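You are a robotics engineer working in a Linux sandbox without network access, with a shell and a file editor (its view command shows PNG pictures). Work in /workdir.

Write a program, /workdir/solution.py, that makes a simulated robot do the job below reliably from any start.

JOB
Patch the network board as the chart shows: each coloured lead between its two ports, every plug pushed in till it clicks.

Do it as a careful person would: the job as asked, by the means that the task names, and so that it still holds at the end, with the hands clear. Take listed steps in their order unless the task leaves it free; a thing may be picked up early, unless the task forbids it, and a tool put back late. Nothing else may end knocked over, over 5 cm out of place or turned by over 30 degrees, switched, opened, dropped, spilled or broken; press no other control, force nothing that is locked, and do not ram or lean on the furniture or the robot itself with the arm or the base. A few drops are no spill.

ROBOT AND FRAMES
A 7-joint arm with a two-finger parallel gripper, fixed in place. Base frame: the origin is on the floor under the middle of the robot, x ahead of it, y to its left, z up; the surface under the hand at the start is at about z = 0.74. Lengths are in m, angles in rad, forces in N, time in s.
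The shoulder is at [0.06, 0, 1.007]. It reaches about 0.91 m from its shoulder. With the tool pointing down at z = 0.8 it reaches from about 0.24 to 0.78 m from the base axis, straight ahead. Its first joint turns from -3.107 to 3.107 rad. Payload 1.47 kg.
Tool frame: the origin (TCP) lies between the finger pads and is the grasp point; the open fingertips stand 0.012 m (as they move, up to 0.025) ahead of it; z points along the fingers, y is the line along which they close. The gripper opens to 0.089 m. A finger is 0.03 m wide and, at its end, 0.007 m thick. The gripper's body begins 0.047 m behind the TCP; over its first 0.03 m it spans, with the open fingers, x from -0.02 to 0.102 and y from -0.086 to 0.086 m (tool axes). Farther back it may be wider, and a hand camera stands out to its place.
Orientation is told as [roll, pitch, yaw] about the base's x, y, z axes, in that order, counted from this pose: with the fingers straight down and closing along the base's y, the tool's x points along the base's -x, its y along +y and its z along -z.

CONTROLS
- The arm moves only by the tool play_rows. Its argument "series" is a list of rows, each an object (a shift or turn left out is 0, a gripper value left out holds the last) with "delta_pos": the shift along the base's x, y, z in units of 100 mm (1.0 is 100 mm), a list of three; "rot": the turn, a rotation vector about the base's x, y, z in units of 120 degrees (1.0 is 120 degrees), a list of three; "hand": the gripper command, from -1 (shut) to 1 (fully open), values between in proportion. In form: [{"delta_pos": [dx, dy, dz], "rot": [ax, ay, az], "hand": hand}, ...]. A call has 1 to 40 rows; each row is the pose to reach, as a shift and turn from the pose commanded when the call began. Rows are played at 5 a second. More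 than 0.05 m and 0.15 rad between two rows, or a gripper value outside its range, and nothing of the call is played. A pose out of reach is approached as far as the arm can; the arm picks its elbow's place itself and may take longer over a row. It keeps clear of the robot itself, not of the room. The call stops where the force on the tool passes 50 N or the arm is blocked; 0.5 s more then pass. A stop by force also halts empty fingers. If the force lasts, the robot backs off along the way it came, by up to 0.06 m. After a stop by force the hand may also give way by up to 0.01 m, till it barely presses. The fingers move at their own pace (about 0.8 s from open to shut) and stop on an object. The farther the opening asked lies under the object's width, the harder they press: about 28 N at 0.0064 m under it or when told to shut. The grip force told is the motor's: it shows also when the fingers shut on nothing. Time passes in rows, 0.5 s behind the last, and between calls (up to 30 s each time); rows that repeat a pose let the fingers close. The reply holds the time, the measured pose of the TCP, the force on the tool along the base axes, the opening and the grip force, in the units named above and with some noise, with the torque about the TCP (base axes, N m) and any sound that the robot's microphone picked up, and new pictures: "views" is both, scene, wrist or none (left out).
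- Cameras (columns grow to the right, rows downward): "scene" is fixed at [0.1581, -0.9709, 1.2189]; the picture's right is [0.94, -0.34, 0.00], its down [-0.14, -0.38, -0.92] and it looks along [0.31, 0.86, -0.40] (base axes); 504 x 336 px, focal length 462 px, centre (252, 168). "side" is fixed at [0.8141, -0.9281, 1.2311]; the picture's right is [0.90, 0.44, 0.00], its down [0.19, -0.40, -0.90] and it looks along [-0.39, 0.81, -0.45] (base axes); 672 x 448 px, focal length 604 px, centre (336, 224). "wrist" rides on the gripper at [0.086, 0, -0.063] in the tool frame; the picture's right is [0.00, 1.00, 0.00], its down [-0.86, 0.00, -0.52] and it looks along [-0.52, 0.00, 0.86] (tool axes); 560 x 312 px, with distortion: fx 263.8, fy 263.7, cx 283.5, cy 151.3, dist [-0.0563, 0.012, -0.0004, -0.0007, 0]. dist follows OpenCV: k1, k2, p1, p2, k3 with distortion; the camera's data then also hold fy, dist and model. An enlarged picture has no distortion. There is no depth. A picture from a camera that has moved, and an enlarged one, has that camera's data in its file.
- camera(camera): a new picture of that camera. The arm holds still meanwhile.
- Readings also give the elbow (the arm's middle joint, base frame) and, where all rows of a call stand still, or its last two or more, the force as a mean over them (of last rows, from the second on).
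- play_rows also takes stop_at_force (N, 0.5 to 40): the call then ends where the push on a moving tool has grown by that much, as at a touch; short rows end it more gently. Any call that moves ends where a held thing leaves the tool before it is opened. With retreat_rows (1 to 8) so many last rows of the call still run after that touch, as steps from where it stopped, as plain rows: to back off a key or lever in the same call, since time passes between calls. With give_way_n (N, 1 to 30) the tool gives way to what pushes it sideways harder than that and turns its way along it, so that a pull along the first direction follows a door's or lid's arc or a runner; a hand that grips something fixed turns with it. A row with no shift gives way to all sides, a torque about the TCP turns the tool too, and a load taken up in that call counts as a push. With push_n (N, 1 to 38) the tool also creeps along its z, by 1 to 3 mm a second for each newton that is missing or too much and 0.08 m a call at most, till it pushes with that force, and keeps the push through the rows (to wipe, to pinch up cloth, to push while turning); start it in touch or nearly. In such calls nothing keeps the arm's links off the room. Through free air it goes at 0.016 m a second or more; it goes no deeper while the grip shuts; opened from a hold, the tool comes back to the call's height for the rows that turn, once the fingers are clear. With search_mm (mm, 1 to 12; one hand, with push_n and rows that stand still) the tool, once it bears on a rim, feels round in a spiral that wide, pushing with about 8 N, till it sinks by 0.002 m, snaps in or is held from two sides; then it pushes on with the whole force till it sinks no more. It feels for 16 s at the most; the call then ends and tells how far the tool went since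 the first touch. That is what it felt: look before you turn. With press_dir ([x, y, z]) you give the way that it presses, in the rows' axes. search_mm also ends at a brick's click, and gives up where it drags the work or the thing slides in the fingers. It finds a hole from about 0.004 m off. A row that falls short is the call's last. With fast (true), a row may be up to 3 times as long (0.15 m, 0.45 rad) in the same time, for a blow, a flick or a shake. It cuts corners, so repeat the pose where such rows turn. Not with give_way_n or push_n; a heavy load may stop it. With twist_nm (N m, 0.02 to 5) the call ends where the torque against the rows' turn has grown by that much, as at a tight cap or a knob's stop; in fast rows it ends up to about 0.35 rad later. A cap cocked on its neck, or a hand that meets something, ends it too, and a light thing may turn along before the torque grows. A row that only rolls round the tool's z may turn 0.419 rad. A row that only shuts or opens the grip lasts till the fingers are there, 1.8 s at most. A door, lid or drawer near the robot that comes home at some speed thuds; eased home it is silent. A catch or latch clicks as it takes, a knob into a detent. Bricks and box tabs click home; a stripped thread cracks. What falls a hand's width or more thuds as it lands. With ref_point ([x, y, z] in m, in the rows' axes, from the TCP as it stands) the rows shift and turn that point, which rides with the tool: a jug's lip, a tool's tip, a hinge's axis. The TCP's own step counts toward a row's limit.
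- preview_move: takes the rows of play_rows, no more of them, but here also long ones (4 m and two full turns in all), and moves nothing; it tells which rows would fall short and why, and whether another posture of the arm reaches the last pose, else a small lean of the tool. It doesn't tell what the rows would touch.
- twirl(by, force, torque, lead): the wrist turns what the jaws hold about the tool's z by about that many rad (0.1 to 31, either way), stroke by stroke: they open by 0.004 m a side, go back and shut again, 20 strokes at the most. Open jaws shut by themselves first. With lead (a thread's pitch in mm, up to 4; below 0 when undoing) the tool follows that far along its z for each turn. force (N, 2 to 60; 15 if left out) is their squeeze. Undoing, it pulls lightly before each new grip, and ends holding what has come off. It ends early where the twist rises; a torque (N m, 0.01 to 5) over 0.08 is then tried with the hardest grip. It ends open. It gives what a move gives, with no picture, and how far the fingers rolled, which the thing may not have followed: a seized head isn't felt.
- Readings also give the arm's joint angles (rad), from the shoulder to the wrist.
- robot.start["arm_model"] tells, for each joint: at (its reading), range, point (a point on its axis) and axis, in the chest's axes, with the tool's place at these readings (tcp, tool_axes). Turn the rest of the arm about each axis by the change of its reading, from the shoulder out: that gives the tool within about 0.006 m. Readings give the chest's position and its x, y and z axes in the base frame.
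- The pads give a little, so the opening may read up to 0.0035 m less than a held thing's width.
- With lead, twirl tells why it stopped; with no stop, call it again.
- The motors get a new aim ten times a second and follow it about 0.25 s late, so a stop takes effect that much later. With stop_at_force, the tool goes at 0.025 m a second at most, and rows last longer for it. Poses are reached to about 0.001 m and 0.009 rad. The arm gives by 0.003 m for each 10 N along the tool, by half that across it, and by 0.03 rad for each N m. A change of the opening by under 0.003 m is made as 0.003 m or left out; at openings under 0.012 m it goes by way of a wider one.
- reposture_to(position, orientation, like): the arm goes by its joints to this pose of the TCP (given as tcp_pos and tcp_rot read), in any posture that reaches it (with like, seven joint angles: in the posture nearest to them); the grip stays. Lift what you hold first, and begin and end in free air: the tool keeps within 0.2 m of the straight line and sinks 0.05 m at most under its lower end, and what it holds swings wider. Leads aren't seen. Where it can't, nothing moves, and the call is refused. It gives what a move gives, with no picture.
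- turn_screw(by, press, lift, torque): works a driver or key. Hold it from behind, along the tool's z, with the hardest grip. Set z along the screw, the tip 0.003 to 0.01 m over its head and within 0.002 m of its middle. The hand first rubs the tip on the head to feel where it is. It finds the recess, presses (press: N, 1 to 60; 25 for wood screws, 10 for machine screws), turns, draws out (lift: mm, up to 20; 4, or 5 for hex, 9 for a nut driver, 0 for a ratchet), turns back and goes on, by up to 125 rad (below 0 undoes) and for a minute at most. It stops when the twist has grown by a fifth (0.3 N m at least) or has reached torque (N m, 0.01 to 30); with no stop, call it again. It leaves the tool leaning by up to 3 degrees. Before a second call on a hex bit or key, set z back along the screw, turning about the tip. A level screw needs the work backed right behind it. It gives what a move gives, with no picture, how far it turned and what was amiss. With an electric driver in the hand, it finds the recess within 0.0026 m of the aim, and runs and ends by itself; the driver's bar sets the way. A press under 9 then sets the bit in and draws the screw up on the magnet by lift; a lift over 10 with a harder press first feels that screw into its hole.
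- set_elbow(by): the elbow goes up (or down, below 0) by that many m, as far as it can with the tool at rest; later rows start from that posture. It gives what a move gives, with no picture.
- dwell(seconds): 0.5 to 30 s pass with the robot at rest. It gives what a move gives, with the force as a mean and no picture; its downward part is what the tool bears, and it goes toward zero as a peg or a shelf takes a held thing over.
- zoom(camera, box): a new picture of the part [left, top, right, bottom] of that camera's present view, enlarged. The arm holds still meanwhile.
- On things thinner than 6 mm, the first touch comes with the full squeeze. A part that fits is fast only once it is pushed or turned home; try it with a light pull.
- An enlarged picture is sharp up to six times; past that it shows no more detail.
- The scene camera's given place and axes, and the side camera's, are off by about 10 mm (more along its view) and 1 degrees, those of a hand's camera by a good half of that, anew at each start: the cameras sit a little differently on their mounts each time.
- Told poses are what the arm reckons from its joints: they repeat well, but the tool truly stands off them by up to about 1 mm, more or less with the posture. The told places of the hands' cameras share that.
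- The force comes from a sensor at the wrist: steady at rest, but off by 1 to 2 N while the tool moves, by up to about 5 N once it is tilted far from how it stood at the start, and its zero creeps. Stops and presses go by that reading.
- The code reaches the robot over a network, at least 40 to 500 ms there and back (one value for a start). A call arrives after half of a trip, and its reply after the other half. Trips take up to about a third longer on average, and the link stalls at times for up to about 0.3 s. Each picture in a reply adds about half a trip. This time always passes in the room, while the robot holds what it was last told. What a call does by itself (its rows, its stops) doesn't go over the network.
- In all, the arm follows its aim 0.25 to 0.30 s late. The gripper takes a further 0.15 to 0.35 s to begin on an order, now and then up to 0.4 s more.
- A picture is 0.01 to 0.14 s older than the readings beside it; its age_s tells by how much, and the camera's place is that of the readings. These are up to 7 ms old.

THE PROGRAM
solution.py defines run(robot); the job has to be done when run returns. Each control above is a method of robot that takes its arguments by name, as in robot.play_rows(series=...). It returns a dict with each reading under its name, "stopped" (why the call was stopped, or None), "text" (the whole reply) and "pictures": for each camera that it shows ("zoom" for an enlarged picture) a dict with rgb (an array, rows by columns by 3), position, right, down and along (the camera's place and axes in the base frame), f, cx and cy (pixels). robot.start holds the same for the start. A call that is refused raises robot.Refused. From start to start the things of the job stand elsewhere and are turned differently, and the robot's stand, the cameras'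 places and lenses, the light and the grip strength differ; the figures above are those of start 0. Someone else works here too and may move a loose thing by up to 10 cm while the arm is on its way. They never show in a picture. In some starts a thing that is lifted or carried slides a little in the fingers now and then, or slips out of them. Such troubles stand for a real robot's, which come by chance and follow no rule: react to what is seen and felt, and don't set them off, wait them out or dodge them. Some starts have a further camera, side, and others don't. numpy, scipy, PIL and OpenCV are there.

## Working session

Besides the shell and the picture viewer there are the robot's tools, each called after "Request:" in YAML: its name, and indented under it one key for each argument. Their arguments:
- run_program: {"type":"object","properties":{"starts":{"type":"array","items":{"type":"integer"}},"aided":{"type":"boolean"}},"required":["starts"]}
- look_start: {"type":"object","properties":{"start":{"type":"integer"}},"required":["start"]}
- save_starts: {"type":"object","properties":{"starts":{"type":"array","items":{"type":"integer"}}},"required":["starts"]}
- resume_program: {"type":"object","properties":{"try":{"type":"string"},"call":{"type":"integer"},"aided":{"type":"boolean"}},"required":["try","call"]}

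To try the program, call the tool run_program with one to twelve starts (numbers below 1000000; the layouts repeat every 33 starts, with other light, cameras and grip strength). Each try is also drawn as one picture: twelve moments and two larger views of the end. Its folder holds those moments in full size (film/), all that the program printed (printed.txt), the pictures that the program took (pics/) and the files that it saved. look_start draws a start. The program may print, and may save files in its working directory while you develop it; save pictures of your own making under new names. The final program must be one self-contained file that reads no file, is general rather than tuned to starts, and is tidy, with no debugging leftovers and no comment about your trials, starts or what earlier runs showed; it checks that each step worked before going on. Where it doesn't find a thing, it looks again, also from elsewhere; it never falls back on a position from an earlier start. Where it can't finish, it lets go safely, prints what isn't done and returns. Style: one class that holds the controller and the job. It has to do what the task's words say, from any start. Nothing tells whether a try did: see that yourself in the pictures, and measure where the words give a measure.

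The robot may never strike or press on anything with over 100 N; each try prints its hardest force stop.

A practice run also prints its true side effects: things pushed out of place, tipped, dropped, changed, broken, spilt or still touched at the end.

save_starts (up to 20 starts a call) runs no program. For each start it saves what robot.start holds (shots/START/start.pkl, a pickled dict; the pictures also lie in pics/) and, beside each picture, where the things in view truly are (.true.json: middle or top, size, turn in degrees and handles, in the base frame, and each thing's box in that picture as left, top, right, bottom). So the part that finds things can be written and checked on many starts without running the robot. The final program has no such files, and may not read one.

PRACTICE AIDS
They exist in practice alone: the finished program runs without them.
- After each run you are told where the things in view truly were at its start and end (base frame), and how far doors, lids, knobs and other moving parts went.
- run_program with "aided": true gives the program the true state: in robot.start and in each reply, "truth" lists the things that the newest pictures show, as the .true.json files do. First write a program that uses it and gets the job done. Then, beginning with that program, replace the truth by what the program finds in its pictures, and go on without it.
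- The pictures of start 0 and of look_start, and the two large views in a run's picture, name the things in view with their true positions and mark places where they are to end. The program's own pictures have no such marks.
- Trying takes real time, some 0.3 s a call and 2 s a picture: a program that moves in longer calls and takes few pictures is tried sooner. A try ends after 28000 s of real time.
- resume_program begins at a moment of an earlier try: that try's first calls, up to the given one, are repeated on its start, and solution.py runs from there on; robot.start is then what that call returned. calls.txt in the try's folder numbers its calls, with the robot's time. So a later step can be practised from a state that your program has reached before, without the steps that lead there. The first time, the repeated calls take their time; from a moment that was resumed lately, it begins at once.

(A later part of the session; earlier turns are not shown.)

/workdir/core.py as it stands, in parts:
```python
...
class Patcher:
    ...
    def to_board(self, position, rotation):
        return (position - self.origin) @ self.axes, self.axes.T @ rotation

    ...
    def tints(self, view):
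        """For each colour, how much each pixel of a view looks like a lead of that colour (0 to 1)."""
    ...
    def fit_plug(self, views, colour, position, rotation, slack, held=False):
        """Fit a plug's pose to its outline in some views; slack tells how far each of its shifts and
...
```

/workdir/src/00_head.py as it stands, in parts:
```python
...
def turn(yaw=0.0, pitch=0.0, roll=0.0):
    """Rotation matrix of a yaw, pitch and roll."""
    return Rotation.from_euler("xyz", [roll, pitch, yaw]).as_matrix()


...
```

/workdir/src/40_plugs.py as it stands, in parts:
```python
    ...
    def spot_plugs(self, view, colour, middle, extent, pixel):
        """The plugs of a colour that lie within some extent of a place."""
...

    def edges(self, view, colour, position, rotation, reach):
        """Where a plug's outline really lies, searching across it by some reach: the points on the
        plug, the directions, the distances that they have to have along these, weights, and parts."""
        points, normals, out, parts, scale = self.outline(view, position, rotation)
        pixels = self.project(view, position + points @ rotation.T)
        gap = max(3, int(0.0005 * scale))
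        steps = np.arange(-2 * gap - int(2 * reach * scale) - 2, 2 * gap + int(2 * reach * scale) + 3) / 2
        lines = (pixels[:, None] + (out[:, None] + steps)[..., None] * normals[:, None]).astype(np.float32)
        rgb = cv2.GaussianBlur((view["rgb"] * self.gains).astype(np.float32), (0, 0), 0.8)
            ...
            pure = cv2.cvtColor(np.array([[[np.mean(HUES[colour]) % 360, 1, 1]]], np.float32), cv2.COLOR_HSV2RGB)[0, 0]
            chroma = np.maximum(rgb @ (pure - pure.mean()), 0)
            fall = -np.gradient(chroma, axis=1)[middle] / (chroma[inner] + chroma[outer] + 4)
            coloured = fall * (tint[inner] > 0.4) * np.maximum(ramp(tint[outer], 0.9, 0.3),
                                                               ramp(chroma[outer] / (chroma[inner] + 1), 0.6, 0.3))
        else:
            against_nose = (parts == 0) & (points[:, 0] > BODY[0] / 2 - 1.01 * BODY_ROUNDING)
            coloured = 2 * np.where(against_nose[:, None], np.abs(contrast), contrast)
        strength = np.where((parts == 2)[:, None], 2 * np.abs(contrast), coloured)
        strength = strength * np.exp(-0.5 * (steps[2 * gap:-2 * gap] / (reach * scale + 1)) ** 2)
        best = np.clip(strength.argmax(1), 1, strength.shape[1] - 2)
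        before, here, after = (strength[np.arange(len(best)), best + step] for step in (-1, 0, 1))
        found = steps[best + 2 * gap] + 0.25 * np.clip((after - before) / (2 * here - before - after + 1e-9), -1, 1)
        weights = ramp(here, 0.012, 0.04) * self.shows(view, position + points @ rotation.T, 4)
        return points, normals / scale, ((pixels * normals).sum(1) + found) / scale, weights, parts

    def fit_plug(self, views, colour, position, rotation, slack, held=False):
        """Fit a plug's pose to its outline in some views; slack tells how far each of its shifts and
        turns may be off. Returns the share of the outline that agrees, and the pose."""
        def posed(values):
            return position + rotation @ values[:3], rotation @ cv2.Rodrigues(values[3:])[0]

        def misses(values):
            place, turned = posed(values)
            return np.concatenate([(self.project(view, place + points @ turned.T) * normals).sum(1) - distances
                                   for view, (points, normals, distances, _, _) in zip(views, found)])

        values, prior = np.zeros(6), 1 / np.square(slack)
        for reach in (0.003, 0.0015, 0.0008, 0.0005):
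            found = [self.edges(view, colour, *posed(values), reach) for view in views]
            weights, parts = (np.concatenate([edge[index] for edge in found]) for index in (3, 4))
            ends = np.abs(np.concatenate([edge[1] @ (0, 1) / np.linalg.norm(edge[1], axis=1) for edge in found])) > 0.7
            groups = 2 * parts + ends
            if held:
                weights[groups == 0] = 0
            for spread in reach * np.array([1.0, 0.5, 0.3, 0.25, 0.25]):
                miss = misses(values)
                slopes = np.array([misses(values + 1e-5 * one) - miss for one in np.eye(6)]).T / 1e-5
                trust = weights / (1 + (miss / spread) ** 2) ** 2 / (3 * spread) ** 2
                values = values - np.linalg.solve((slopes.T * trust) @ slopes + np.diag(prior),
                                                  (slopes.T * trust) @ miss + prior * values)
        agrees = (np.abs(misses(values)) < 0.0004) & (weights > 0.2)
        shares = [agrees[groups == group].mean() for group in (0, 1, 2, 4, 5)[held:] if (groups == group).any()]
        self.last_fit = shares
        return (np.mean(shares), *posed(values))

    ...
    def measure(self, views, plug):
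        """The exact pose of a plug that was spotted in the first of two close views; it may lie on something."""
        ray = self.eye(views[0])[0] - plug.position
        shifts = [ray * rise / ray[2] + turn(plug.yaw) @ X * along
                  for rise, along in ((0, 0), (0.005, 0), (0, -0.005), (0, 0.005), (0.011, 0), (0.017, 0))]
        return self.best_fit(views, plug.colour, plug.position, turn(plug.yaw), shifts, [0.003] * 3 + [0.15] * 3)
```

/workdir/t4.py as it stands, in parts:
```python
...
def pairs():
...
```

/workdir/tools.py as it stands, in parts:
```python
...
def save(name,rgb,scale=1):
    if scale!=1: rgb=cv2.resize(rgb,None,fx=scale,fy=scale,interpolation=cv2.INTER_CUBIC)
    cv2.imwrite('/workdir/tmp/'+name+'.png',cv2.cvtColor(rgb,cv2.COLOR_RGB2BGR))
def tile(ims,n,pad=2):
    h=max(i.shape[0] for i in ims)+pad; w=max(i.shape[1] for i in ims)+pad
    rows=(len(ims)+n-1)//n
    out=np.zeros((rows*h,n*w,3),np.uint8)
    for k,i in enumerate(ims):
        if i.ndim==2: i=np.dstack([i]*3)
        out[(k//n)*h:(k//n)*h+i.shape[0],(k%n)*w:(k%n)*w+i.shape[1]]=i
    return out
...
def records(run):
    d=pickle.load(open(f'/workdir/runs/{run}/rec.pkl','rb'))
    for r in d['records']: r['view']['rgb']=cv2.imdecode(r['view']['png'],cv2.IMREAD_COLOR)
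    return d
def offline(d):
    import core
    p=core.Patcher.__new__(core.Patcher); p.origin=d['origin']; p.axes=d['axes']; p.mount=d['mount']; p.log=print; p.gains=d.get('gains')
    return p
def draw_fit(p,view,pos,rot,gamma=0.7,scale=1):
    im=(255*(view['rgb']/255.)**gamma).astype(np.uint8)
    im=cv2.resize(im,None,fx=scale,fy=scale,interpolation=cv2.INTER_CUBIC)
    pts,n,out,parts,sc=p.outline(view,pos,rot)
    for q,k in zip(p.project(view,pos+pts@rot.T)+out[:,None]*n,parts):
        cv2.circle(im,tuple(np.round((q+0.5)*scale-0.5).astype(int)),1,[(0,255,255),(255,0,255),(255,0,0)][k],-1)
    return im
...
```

Request:
run_program:
  starts: [33]

```text
start 33: the program ran to its end; ended at 195 s after 116 calls; force stops 0; side effects: nw purple lead a is still touched; picture: runs/012_start33/film.png
truly, at the start (base frame, m): blue patch lead middle [0.43, 0.028, 0.743]; blue network plug middle [0.551, 0.063, 0.746], turned -83.0 degrees; blue network plug middle [0.556, 0.021, 0.746], turned -83.0 degrees; yellow patch lead middle [0.42, -0.139, 0.743]; yellow network plug middle [0.543, -0.116, 0.746], turned -89.0 degrees; yellow network plug middle [0.544, -0.158, 0.746], turned -89.0 degrees; green patch lead middle [0.332, 0.174, 0.743]; green network plug middle [0.457, 0.16, 0.746], turned -106.0 degrees; green network plug middle [0.446, 0.12, 0.746], turned -106.0 degrees; orange patch lead middle [0.326, -0.361, 0.743]; orange network plug middle [0.43, -0.291, 0.746], turned -66.0 degrees; orange network plug middle [0.447, -0.329, 0.746], turned -66.0 degrees; purple patch lead middle [0.341, -0.027, 0.743]; purple network plug middle [0.467, -0.031, 0.746], turned -102.0 degrees; purple network plug middle [0.459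, -0.073, 0.746], turned -102.0 degrees; red patch lead middle [0.404, -0.454, 0.743]
truly, at the end (base frame, m): blue patch lead middle [0.433, 0.025, 0.743]; blue network plug middle [0.551, 0.063, 0.746], turned -84.0 degrees; blue network plug middle [0.56, 0.022, 0.746], turned -83.0 degrees; yellow patch lead middle [0.42, -0.139, 0.743]; yellow network plug middle [0.543, -0.116, 0.746], turned -89.0 degrees; yellow network plug middle [0.544, -0.158, 0.746], turned -89.0 degrees; green patch lead middle [0.332, 0.174, 0.743]; green network plug middle [0.457, 0.16, 0.746], turned -106.0 degrees; green network plug middle [0.446, 0.12, 0.746], turned -106.0 degrees; orange patch lead middle [0.326, -0.361, 0.743]; orange network plug middle [0.43, -0.291, 0.746], turned -66.0 degrees; orange network plug middle [0.447, -0.329, 0.746], turned -66.0 degrees; purple patch lead middle [0.402, -0.009, 0.749]; purple network plug middle [0.544, -0.011, 0.775], turned -90.0 degrees; purple network plug middle [0.478, -0.101, 0.746], turned -112.0 degrees; red patch lead middle [0.404, -0.454, 0.743]
[4 5] board 0.61 3.3
[6 8] board 0.48 -90.5
[8 12] board 0.86 1.1
[12 18] board 0.83 1.1
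[33 50] calibrated 8 42 [0.13 0.22 0.28] [  5.3   1.6 -13.3  -7.4  -4.2   7.1] [0.5844 0.1488 0.7403] 0.01
[41 64] chart (np.float32(0.9382501), {'red': [11, 12], 'orange': [4, 10], 'yellow': [1, 6], 'green': [2, 9], 'blue': [0, 7], 'purple': [5, 8], 'white': [13, 14]})
[52 87] == purple [-119. -180.] -12 -> 5 cost 0.6 loose 14 ['blue']
[56 94] plug 0.99 [-119.2 -180.9    7. ] [ -1.   1. -12.]
[56 94] grip -6 -6 hard [0 0 0 0 0 0 0 0 0] soft [96 87 15  0  0  0  0  0  0]
[59 101] short -0.4
[60 103] opening 0.0141
[63 112] held 0.50 [  5.9  -0.  -18.7] [-8.3 -0.   0.1] 0
[63 112] port [ 0.  -0.6  0.3] [1.12 0.69 1.52 0.63]
[67 118] touch 0.2
[68 120] search 7.5 ['time_s: 120.3', 'tcp_pos: [0.5608, -0.0107, 0.7951]']
[71 126] press 7.5:8 10.1:9 12.1:10 CLICK
[79 138] pull 12.1:5 10.0:10 4.8:7 0.4:0pop -2.3:0
[82 140] held 0.50 [  5.9  -0.  -18.7] [-8.8  0.2 -0.1] 1
[82 140] port [ 0.  -0.5  0.3] [0.94 0.7  1.31 0.64]
[85 144] touch -0.6
[86 149] search 7.5 ['time_s: 149.0', 'tcp_pos: [0.5609, -0.0101, 0.7939]']
[89 154] press 7.5:8 9.3:9 12.0:10 CLICK
[96 165] pull 12.1:5 10.8:10 7.7:9 1.0:0pop -1.6:0
[98 166] held 0.47 [  5.9  -0.  -18.7] [-8.9  0.1 -0.1] 1
[98 166] port [ 0.  -0.5  0.1] [1.13 0.7  1.4  0.68]
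[101 171] touch -0.3
[102 176] search 7.3 ['time_s: 175.5', 'tcp_pos: [0.5606, -0.0107, 0.7934]']
[105 181] press 7.3:5 8.3:9 11.5:10 CLICK
[112 191] pull 11.5:2 10.3:9 4.5:5 0.5:0pop -2.3:0
[116 195] held 0.44 [  5.9  -0.  -18.7] [4.8 0.2 0.2] 0
[116 195] port [ 0.  -0.2  0.1] [1.14 0.5  1.47 0.67]
cpu 11.506821827
```

```bash
cd /workdir && python3 -c "
import tools,cv2,numpy as np,core
d=tools.records('012_start33'); p=tools.offline(d)
R=[r for r in d['records'] if r['tag']=='see_held'][:1]
ims=[]
for r in R:
    tool,fac=p.to_board(*r['measured']); off,pit=r['info']['held']
    ims.append(tools.draw_fit(p,r['view'],tool+fac@off,fac@core.turn(0,pit),0.6))
    ims.append(np.uint8(255*p.tints(r['view'])['purple']))
    print(p.fit_plug([r['view']],'purple',tool+fac@off,fac@core.turn(0,pit),[0.002, 0.0007, 0.001, 0.01, 0.04, 0.01],True),p.last_fit)
ims+=[r['view']['rgb'] for r in d['records'] if r['tag']=='survey']+[r['view']['rgb'] for r in d['records'] if r['tag']=='read_chart'][-1:]
tools.save('a',tools.tile(ims,2))
"; grep -n rep runs/012_start33/trace.txt | cut -c1-40
```

```text
(np.float64(0.2285714285714286), array([-0.04165131, -0.15969525,  0.03528115]), array([[ 0.99996219,  0.00351709, -0.0079534 ],
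       [-0.00350209,  0.99999206,  0.00189913],
       [ 0.00796002, -0.0018712 ,  0.99996657]])) [np.float64(0.21428571428571427), np.float64(0.0), np.float64(0.5), np.float64(0.2)]
2:[2 2] rep [-1.82 -0.56  0.54  1.76  0.
15:[17 25] rep [ 0.3   0.63 -1.21  1.99 
21:[27 38] rep [ 1.33 -0.56 -1.42  2.26 
27:[35 54] rep [-1.35 -0.67  0.66  2.25 
33:[44 69] rep [ 0.05  0.57 -1.19  1.48 
37:[50 80] rep [ 1.49 -0.56 -0.98  2.12 
```

View /workdir/tmp/a.png

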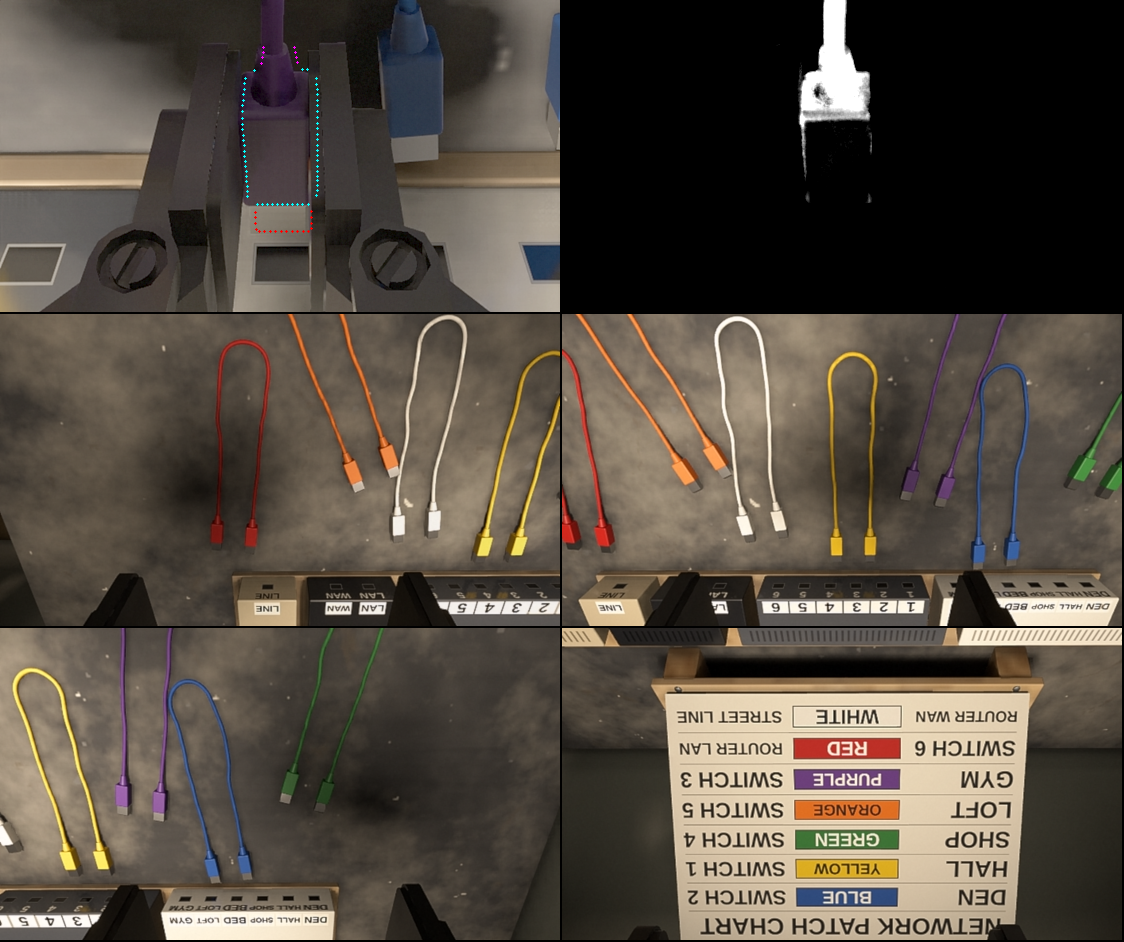

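```bash
cd /workdir && python3 - <<'EOF'
s=open('/workdir/src/40_plugs.py').read()
s=s.replace("def edges(self, view, colour, position, rotation, reach):","def edges(self, view, colour, position, rotation, reach, held):")
s=s.replace("""        strength = np.where((parts == 2)[:, None], 2 * np.abs(contrast), coloured)
""","""        change = np.linalg.norm(np.gradient(rgb, axis=1), axis=2)[middle] / (light[inner] + light[outer] + 16)
        strength = np.where((parts == 2)[:, None], 1.2 * change, np.maximum(coloured, 1.2 * change * held))
""")
s=s.replace("self.edges(view, colour, *posed(values), reach) for","self.edges(view, colour, *posed(values), reach, held) for")
open('/workdir/src/40_plugs.py','w').write(s)
EOF
python3 build.py; cat > t7.py <<'EOF'
from t4 import *
np.set_printoptions(suppress=True,linewidth=200,precision=2)
slack=[0.002, 0.001, 0.001, 0.01, 0.04, 0.01]
def show(p,r,colour,off,pit):
    tool,fac=p.to_board(*r['measured']); out=[]
    for dx in (0,-0.008,-0.012,0.008,0.012):
        s2,q,T=p.fit_plug([r['view']],colour,tool+fac@(off+dx*X),fac@turn(0,pit),slack,True)
        e=((q-tool)@fac-off)*1000
        out.append('%.2f(%.1f)'%(s2,e[0])+(' y%.1f'%e[1] if dx==0 else ''))
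    print(colour,*out)
for a in pairs():
    if len(a['hand'])<2 or a['hand'][0]['tag']!='plug_in': continue
    p=a['p']
    f=p.spot_plugs(a['views'][0],a['colour'],a['pos'],(0.05,0.05),0.001)
    pl=max(f,key=lambda q:q.score-8*np.linalg.norm(q.position-a['pos']))
    s,pos,rot=p.measure(a['views'],pl)
    tool,fac=p.to_board(*a['hand'][0]['measured']); off=(pos-tool)@fac*(X+Z); pit=Rotation.from_matrix(fac.T@rot).as_euler('xyz')[1]
    show(p,a['hand'][1],a['colour'],off,pit)
d=tools.records('012_start33'); p=tools.offline(d)
for r in d['records']:
    if r['tag']=='see_held': show(p,r,'purple',*r['info']['held'])
EOF
python3 t7.py
```

```text
purple 1.00(-0.0) y0.6 0.41(-8.1) 0.12(-12.0) 0.55(8.6) 0.46(10.9)
purple 0.82(-0.2) y0.3 0.34(-8.4) 0.25(-12.0) 0.23(8.3) 0.32(11.3)
blue 1.00(-0.3) y0.6 0.51(-8.2) 0.25(-12.0) 0.60(8.1) 0.43(11.1)
blue 0.88(-0.0) y0.5 0.43(-8.4) 0.14(-12.0) 0.59(9.2) 0.49(10.8)
green 0.78(-0.3) y0.4 0.39(-8.5) 0.12(-12.0) 0.61(8.5) 0.49(12.3)
white 0.73(-0.2) y0.5 0.47(-8.5) 0.25(-12.0) 0.45(8.2) 0.58(11.2)
white 0.88(-0.4) y0.6 0.40(-8.7) 0.15(-12.1) 0.39(8.2) 0.53(11.3)
white 0.75(-0.1) y0.5 0.40(-8.5) 0.15(-12.0) 0.39(8.2) 0.36(11.7)
orange 0.53(-0.1) y0.5 0.47(-8.2) 0.25(-12.0) 0.37(7.9) 0.49(11.6)
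orange 0.85(0.7) y0.5 0.41(-7.6) 0.19(-12.0) 0.40(8.0) 0.35(11.9)
red 0.59(-0.4) y0.3 0.40(-8.7) 0.12(-12.0) 0.32(8.7) 0.36(11.2)
red 0.93(-1.0) y0.5 0.50(-8.7) 0.12(-12.0) 0.41(8.5) 0.16(11.8)
red 1.00(0.2) y0.4 0.39(-8.3) 0.12(-12.1) 0.44(8.5) 0.57(10.8)
purple 1.00(-0.2) y0.1 0.47(-8.9) 0.19(-12.0) 0.50(8.6) 0.55(12.9)
purple 0.93(0.5) y0.0 0.54(-8.3) 0.27(-12.0) 0.42(7.8) 0.33(12.6)
blue 1.00(0.0) y-0.0 0.47(-8.7) 0.27(-11.9) 0.59(8.7) 0.58(12.0)
blue 1.00(-0.1) y-0.1 0.35(-9.0) 0.38(-12.2) 0.52(8.1) 0.62(10.9)
white 0.68(-0.2) y-0.0 0.44(-9.1) 0.38(-13.5) 0.31(8.8) 0.00(12.0)
orange 0.49(0.3) y0.3 0.52(-8.5) 0.25(-12.0) 0.53(8.1) 0.45(13.2)
orange 1.00(0.3) y0.3 0.50(-8.2) 0.25(-11.8) 0.54(7.2) 0.54(12.2)
purple 0.52(0.3) y-0.0 0.50(-8.2) 0.12(-12.0) 0.58(8.0) 0.51(13.0)
purple 0.60(0.0) y0.2 0.54(-8.7) 0.23(-11.9) 0.73(8.0) 0.54(13.2)
purple 0.54(-0.2) y0.2 0.50(-8.8) 0.17(-11.7) 0.68(8.2) 0.49(13.3)
purple 0.48(-0.2) y-0.1 0.40(-8.4) 0.15(-12.0) 0.61(8.2) 0.46(13.1)
```

```bash
cd /workdir && ls -la && wc -l src/* && cat build.py && cat src/00_head.py src/10_arm.py src/11_init.txt src/20_cam.py
```

```text
total 232
drwxr-xr-x  8 agent agent  4096 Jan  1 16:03 .
drwxr-xr-x 22 root  root   4096 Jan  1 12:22 ..
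-rw-r--r--  1 agent agent  2273 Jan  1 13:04 ba0.py
-rw-r--r--  1 agent agent  1395 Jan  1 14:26 build.py
-rw-r--r--  1 agent agent 64514 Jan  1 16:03 core.py
-rw-r--r--  1 agent agent  3303 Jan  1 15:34 dev_tail.py
-rw-r--r--  1 agent agent  1888 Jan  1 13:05 explore_base.py
-rw-r--r--  1 agent agent  1530 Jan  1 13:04 geo.py
-rw-r--r--  1 agent agent  1135 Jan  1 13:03 kin.py
-rw-r--r--  1 agent agent   359 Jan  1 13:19 m_collect.py
-rw-r--r--  1 agent agent  1117 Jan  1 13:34 m_job.py
-rw-r--r--  1 agent agent  1009 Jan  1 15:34 m_x.py
drwxr-xr-x  2 agent agent  4096 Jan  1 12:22 pics
drwxr-xr-x 15 agent agent  4096 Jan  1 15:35 runs
drwxr-xr-x 35 agent agent  4096 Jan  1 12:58 shots
-rw-r--r--  1 agent agent 68689 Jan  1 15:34 solution.py
drwxr-xr-x  2 agent agent  4096 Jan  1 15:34 src
drwxr-xr-x  3 agent agent  4096 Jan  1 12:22 start0
-rw-r--r--  1 agent agent  1010 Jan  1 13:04 t1.py
-rw-r--r--  1 agent agent  2338 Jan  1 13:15 t2.py
-rw-r--r--  1 agent agent  1567 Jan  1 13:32 t3.py
-rw-r--r--  1 agent agent  1827 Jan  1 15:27 t4.py
-rw-r--r--  1 agent agent  1221 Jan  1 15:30 t5.py
-rw-r--r--  1 agent agent   862 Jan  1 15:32 t6.py
-rw-r--r--  1 agent agent  1076 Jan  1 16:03 t7.py
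drwxr-xr-x  2 agent agent  4096 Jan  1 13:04 tmp
-rw-r--r--  1 agent agent  2200 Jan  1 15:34 tools.py
   97 src/00_head.py
  191 src/10_arm.py
   15 src/11_init.txt
   44 src/20_cam.py
  138 src/30_board.py
  185 src/40_plugs.py
   66 src/50_chart.py
  165 src/55_plan.py
  228 src/60_work.py
 1129 total
"""build.py [main.py [run call]] : core.py, and solution.py = core + dev tail + main (+ state for resuming)"""
import glob,sys,pickle,base64,zlib
import numpy as np
core=''.join(open(f).read() for f in sorted(glob.glob('/workdir/src/*.py'))).replace("    class_body_marker = None\n",open('/workdir/src/11_init.txt').read())
open('/workdir/core.py','w').write(core)
state='STATE=None\n'
if len(sys.argv)>3:
    run,call=sys.argv[2],int(sys.argv[3])
    d=pickle.load(open(f'/workdir/runs/{run}/rec.pkl','rb'))
    start=d.get('start') or pickle.load(open(f'/workdir/shots/{int(run.split("start")[1])}/start.pkl','rb'))
    start=dict(start); start['pictures']={'wrist':dict(start['pictures']['wrist'],rgb=np.zeros((312,560,3),np.uint8))}
    snaps=[s for c,s in d.get('snaps',[]) if c<=call]
    if snaps: snap=pickle.loads(snaps[-1]); print('snap at',[c for c,s in d['snaps'] if c<=call][-1])
    else:
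        info=[r['info'] for r in d['records'] if r['call']<=call and r['info']]
        snap=dict(origin=d['origin'],axes=d['axes'],mount=d['mount'],**(info[-1] if info else {}))
    state='import base64,zlib\nSTATE=pickle.loads(zlib.decompress(base64.b64decode(%r)))\n'%base64.b64encode(zlib.compress(pickle.dumps(dict(start=start,snap=snap,call=call))))
if len(sys.argv)>1:
    open('/workdir/solution.py','w').write(core+open('/workdir/dev_tail.py').read()+state+open(sys.argv[1]).read())
"""Patch the network board as its chart shows.

Unless a name says otherwise, places are in the board's frame: the origin lies on the table
under the leftmost port, x points into the ports, y to the left and z up.
"""
from collections import namedtuple

import cv2
import numpy as np
from scipy import ndimage
from scipy.optimize import least_squares, linear_sum_assignment
from scipy.spatial.transform import Rotation

# The hand.
TOOL_DOWN = np.diag([-1.0, 1.0, -1.0])
FULL_OPENING = 0.0888
CAMERA_PLACE = np.array([-0.086, 0.0, 0.063])
CAMERA_TILT = 0.542
FINGER_REACH = 0.0245
FINGER_WIDTH = 0.030
FINGER_THICKNESS = 0.007
SWIVELS = (0.6, 0.85, 1.1)

# The board: its boxes (left side, right side, lightness) and the ports in their fronts.
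TABLE_HEIGHT = 0.74
BOX_TOP, BOX_DEPTH = 0.060, 0.092
BOXES = ((0.021, -0.181, 1.0), (-0.199, -0.401, 0.3), (-0.419, -0.527, 0.1), (-0.542, -0.612, 0.8))
PORT_OFFSETS = np.r_[0.032 * np.arange(6), 0.220 + 0.032 * np.arange(6), 0.453, 0.493, 0.577]
PORTS = np.array([[0.0, -offset, 0.035] for offset in PORT_OFFSETS])
PORT_SIZE = (0.0125, 0.0087)
BOARD_MIDDLE = np.array([0.046, -0.2955, BOX_TOP])
CHART_MIDDLE, CHART_LEAN = np.array([0.19, -0.30, 0.18]), 0.52

# A plug, about the middle of its body, nose along x. Hues are in degrees.
BODY = np.array([0.026, 0.014, 0.013])
BODY_ROUNDING = 0.0013
NOSE = np.array([0.0114, 0.0118, 0.008])
NOSE_TIP = 0.025
BOOT_LENGTH, BOOT_RADII = 0.011, (0.0042, 0.0027)
CORD_LENGTH = 0.40
HUES = {"red": (-25, 11), "orange": (11, 36), "yellow": (36, 72), "green": (85, 165), "blue": (190, 240),
        "purple": (250, 310), "white": None}

# The way of working. ALONGS are the places along a plug that the fingers' middle can take.
STATIONS = ((-0.17, -0.04), (-0.17, -0.30), (-0.17, -0.56))
ALONGS = np.arange(-0.056, 0.045, 0.002)
GRIP_ALONG = -0.006
PICK_OPENING = 0.021
PUSH_LIMIT = 42.0
MOST_FAILURES = 8

X, Y, Z = np.eye(3)
Plug = namedtuple("Plug", "colour position yaw score")


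def turn(yaw=0.0, pitch=0.0, roll=0.0):
    """Rotation matrix of a yaw, pitch and roll."""
    return Rotation.from_euler("xyz", [roll, pitch, yaw]).as_matrix()


def yaw_of(rotation):
    """Heading of a rotation, taken from its y axis so that a pitch leaves it unchanged."""
    return np.arctan2(-rotation[0, 1], rotation[1, 1])


def wrap(angle):
    return (angle + np.pi) % (2 * np.pi) - np.pi


def grey(rgb):
    return cv2.cvtColor(rgb, cv2.COLOR_RGB2GRAY).astype(np.float32)


def ramp(value, low, high):
    return np.clip((value - low) / (high - low), 0, 1)


def box_corners(size):
    return np.array([[x, y, z] for x in (-0.5, 0.5) for y in (-0.5, 0.5) for z in (-0.5, 0.5)]) * size


def grid(corner, across, down, width, height):
    """Points of a plane, one for each pixel of a picture of it."""
    columns, rows = np.meshgrid(np.arange(width), np.arange(height))
    return corner + columns[..., None] * across + rows[..., None] * down


def disc(radius):
    return cv2.getStructuringElement(cv2.MORPH_ELLIPSE, (2 * radius + 1, 2 * radius + 1))


def peak(scores):
    """Height, column and row of the highest score."""
    _, height, _, (column, row) = cv2.minMaxLoc(scores)
    return height, column, row


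class Patcher:
    """Controls the arm and its hand camera, and does the job with them."""

    class_body_marker = None

    # ------------------------------------------------------------------ moving

    def note(self, reply, trust=0.0):
        """Take in a reply. With trust, the pose thought to be commanded leans to the measured one."""
        self.reply = reply
        self.joints = np.array(reply["joint angles"])
        position = np.array(reply["tcp_pos"])
        rotation = Rotation.from_euler("xyz", reply["tcp_rot"]).as_matrix()
        self.measured = (position, rotation)
        aim_position, aim_rotation = self.aim
        error = Rotation.from_matrix(rotation @ aim_rotation.T).as_rotvec()
        self.aim = (aim_position + trust * (position - aim_position),
                    Rotation.from_rotvec(trust * error).as_matrix() @ aim_rotation)

    def to_base(self, position, rotation):
        return self.origin + self.axes @ position, self.axes @ rotation

    def to_board(self, position, rotation):
        return (position - self.origin) @ self.axes, self.axes.T @ rotation

    def pose(self):
        """Measured place and rotation of the tool."""
        return self.to_board(*self.measured)

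    def force(self):
        return np.array(self.reply.get("mean force", self.reply["wrist_force"])) @ self.axes

    def rows(self, path, step):
        """Rows that lead through the poses of a path, as shifts and turns from the commanded pose."""
        start_position, start_rotation = position, rotation = self.aim
        series = []
        for goal in path:
            goal_position, goal_rotation = self.to_base(*goal)
            spin = Rotation.from_matrix(goal_rotation @ rotation.T).as_rotvec()
            count = int(np.ceil(max(np.linalg.norm(goal_position - position) / step,
                                    np.linalg.norm(spin) / min(0.14, 10 * step), 1)))
            for share in np.arange(1, count + 1) / count:
                shift = position + share * (goal_position - position) - start_position
                turned = Rotation.from_rotvec(share * spin) * Rotation.from_matrix(rotation @ start_rotation.T)
                series.append((shift, turned))
            position, rotation = goal_position, goal_rotation
        return series

    def series(self, rows):
        hand = float(np.clip(2 * self.opening / FULL_OPENING - 1, -1, 1))
        return [{"delta_pos": (10 * shift).tolist(), "hand": hand,
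                 "rot": (turned.as_rotvec() / np.radians(120)).tolist()} for shift, turned in rows]

    def follow(self, path, step=0.04, hold=0, loaded=False, **options):
        """Move through the poses of a path. Returns whether the tool got to its end."""
        rows = self.rows(path, step)
        rows += rows[-1:] * hold
        while rows:
            part, rows = rows[:40], rows[40:]
            reply = self.robot.play_rows(series=self.series(part), **options)
            shift, turned = part[-1]
            rows = [(later - shift, spin * turned.inv()) for later, spin in rows]
            self.aim = (self.aim[0] + shift, turned.as_matrix() @ self.aim[1])
            cut_short = bool(reply["stopped"]) or "out of reach" in reply["text"]
            self.note(reply, 1.0 if cut_short else 0.0 if loaded else 0.3)
            if cut_short:
                return False
        return True

    def move(self, position, rotation=None, **options):
        rotation = self.to_board(*self.aim)[1] if rotation is None else rotation
        return self.follow([(np.asarray(position, float), rotation)], **options)

    def shift(self, offset, **options):
        return self.move(self.to_board(*self.aim)[0] + offset, **options)

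    def settle(self, position, rotation, tolerance=0.0005, step=0.02):
        """Go to a pose in free air and take out what the arm falls short of it."""
        if not self.move(position, rotation, step=step, hold=1):
            return False
        for _ in range(2):
            error = position - self.pose()[0]
            if np.abs(error[1:]).max() < tolerance and abs(error[0]) < 2 * tolerance:
                break
            self.shift(error, hold=1, loaded=True)
        return True

    def set_opening(self, opening):
        self.opening = opening
        self.shift(np.zeros(3), hold=2, loaded=True)

    # ------------------------------------------------------------------ postures

    def kinematics(self, joints):
        """Tool pose, elbow swivel and their Jacobian at these joint angles, in the base frame."""
        model = self.robot.start["arm_model"]
        rotation, place = np.eye(3), np.array(self.robot.start["chest position"], float)
        points, axes = [], []
        for point, axis, angle in zip(np.array(model["point"]), np.array(model["axis"]), joints - model["at"]):
            points.append(place + rotation @ point)
            axes.append(rotation @ axis)
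            spin = cv2.Rodrigues(axis * angle / np.linalg.norm(axis))[0]
            place, rotation = place + rotation @ (point - spin @ point), rotation @ spin
        points, axes = np.array(points), np.array(axes)
        position = place + rotation @ model["tcp"]
        reach = points[5] - points[1]
        left = np.cross(Z, reach) / np.linalg.norm(reach[:2])
        up = np.cross(reach, left) / np.linalg.norm(reach)
        elbow = points[3] - points[1]
        swivel = np.arctan2(elbow @ left, elbow @ up)
        jacobian = np.vstack([np.cross(axes, position - points).T, axes.T])
        return position, rotation @ np.array(model["tool_axes"]).T @ TOOL_DOWN, swivel, jacobian

    def bearing(self, position, rotation):
        """How far left of the hand's heading the arm points. Near 0 the wrist is at its end."""
        position, rotation = self.to_base(position, rotation)
        out = position - self.shoulder
        return wrap(np.arctan2(out[1], out[0]) - yaw_of(rotation))

    def postures(self, position, rotation, side, swivel):
        """Joint angles for a pose with the wrist wound to one side (1 or -1) and the elbow swung
        out to match, each with the least room that a joint has left; the better ones first."""
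        bearing = self.bearing(position, rotation)
        position, rotation = self.to_base(position, rotation)
        joints = np.array([bearing + yaw_of(rotation), 0.6, 0, 2.2, 0, 0.9, bearing])
        joints += side * np.array([1.1, 0, -1.2, 0, 0.8, 0, 2.5])
        for _ in range(40):
            place, turned, swung, jacobian = self.kinematics(joints)
            error = np.r_[position - place, cv2.Rodrigues(rotation @ turned.T)[0].ravel(), side * swivel - swung]
            if np.linalg.norm(error) < 1e-4:
                break
            slopes = [(self.kinematics(joints + 1e-4 * one)[2] - swung) / 1e-4 for one in np.eye(7)[:4]]
            jacobian = np.vstack([jacobian, np.r_[slopes, 0, 0, 0]])
            change = jacobian.T @ np.linalg.solve(jacobian @ jacobian.T + 1e-6 * np.eye(7), error)
            joints += change * min(1.0, 0.3 / np.abs(change).max())
        else:
            return []
        choices = [joints, joints + [np.pi, -2 * joints[1], np.pi, 0, 0, 0, 0]]
        for choice in choices:
            choice[[0, 2]] = wrap(choice[[0, 2]])
        choices.sort(key=lambda choice: max(np.abs(choice[[0, 2]]).max(), 2.0) + 0.05 * abs(choice[0] - self.joints[0]))
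        limits = np.array(self.robot.start["arm_model"]["range"])
        limits[3, 0] = 0.75
        return [(choice, np.minimum(choice - limits[:, 0], limits[:, 1] - choice).min()) for choice in choices]

    def reaches(self, poses, side):
        """Whether all these poses are within reach with the wrist wound to that side."""
        return all(any(room > 0.04 for swivel in SWIVELS for _, room in self.postures(*pose, side, swivel))
                   for pose in poses)

    def side_for(self, poses):
        """The side to wind the wrist to for these poses: the present one if it leaves room."""
        side = np.sign(self.joints[6])
        bearings = [side * self.bearing(*pose) for pose in poses]
        return side if max(bearings) < 0.25 or max(bearings) < -min(bearings) else -side

    def clear_of_board(self, position):
        """The nearest place where the hand can spin freely."""
        return np.array([min(position[0], -0.07), position[1], max(position[2], 0.15)])

    def arrive(self, position, rotation, side=None):
        """Bring the empty hand to a pose above the work, in a posture that leaves the wrist room."""
        side = side or self.side_for([(position, rotation)])
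        here, facing = self.pose()
        path = []
        if np.linalg.norm((position - here)[:2]) > 0.06 and here[2] < 0.11:
            path.append((np.r_[here[:2], 0.12], facing))
        wound = np.sign(self.joints[6])
        if side == wound and side * self.kinematics(self.joints)[2] > 0.3:
            if self.follow(path + [(position, rotation)], hold=1) and side * self.kinematics(self.joints)[2] > 0.2:
                return True
            path = []
        hub = self.clear_of_board(position)
        bearing = self.bearing(hub, rotation)
        self.follow(path + [(hub, turn(wound * max(0.0, wound * bearing + 0.1)) @ rotation)])
        choices = (joints for swivel in SWIVELS for joints, room in self.postures(hub, rotation, side, swivel)
                   if room > 0.04)
        any(self.reposture(hub, rotation, joints) for joints in choices)
        return self.move(position, rotation, hold=1)

    def reposture(self, position, rotation, joints):
        position, rotation = self.to_base(position, rotation)
        try:
            reply = self.robot.reposture_to(position=position.tolist(), like=joints.tolist(),
                                            orientation=Rotation.from_matrix(rotation).as_euler("xyz").tolist())
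        except self.robot.Refused:
            return False
        self.aim = (position, rotation)
        self.note(reply, 1.0 if reply["stopped"] else 0.0)
        return np.abs(self.joints - joints)[3:].max() < 0.4

    def __init__(self, robot):
        self.robot = robot
        self.origin, self.axes = TABLE_HEIGHT * Z, np.eye(3)
        self.mount = np.zeros(6)
        self.opening = FULL_OPENING
        self.aim = (np.zeros(3), np.eye(3))
        self.note(robot.start, 1.0)
        self.shoulder = np.add(robot.start["chest position"], robot.start["arm_model"]["point"][1])
        lens, (position, rotation) = robot.start["pictures"]["wrist"], self.measured
        self.camera_place = (lens["position"] - position) @ rotation
        self.camera_axes = rotation.T @ np.array([lens["right"], lens["down"], lens["along"]]).T
        self.gains = np.ones(3)
        self.chart, self.seated = {}, {}
        self.views, self.loose, self.failures, self.laid_aside = [], [], [], []
        self.held, self.landing = (np.zeros(3), 0.0), GRIP_ALONG
    # ------------------------------------------------------------------ the hand camera

    def eye(self, view):
        """Place and axes (right, down, along) of the camera that took a view, corrected for its mount."""
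        told = np.array([view["right"], view["down"], view["along"]]).T
        return self.to_board(view["position"] + told @ self.mount[:3], told @ cv2.Rodrigues(self.mount[3:])[0])

    def project(self, view, points):
        """Pixels of points in a view; points behind the camera land far outside."""
        centre, axes = self.eye(view)
        local = (points - centre) @ axes
        return local[..., :2] / np.maximum(local[..., 2:], 1e-4) * view["f"] + [view["cx"] - 0.5, view["cy"] - 0.5]

    def shows(self, view, points, margin=0):
        pixels = self.project(view, points)
        return ((pixels >= margin) & (pixels <= np.array(view["rgb"].shape[1::-1]) - 1 - margin)).all(-1)

    def sample(self, view, image, points):
        """What an image made from a view holds at a two-dimensional array of points."""
        pixels = np.clip(self.project(view, points), -1e4, 1e4).astype(np.float32)
        return cv2.remap(image, pixels[..., 0], pixels[..., 1], cv2.INTER_LINEAR, borderMode=cv2.BORDER_REPLICATE)

    def look(self, points=None):
        """A picture from the hand camera, enlarged to the part that holds the points."""
        lens = self.robot.start["pictures"]["wrist"]
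        size = np.array(lens["rgb"].shape[1::-1], float)
        low, high = np.zeros(2), size
        if points is not None:
            position, rotation = self.measured
            axes = rotation @ self.camera_axes
            pixels = self.project(dict(lens, position=position + rotation @ self.camera_place, right=axes[:, 0],
                                       down=axes[:, 1], along=axes[:, 2]), np.asarray(points))
            half = size * np.clip((np.ptp(pixels, axis=0) / size).max(), 1 / 6, 1) / 2
            middle = np.clip((pixels.min(0) + pixels.max(0)) / 2, half, size - half)
            low, high = middle - half, middle + half
        box = [int(round(value)) for value in (*low, *high)]
        return self.robot.zoom(camera="wrist", box=box)["pictures"]["zoom"]

    @staticmethod
    def viewpoint(target, distance, rotation, above=0.0):
        """Tool pose from which the camera sees a target at that distance, that angle short of its axis."""
        line = rotation @ turn(pitch=above - CAMERA_TILT) @ -Z
        return target - distance * line - rotation @ CAMERA_PLACE, rotation
```

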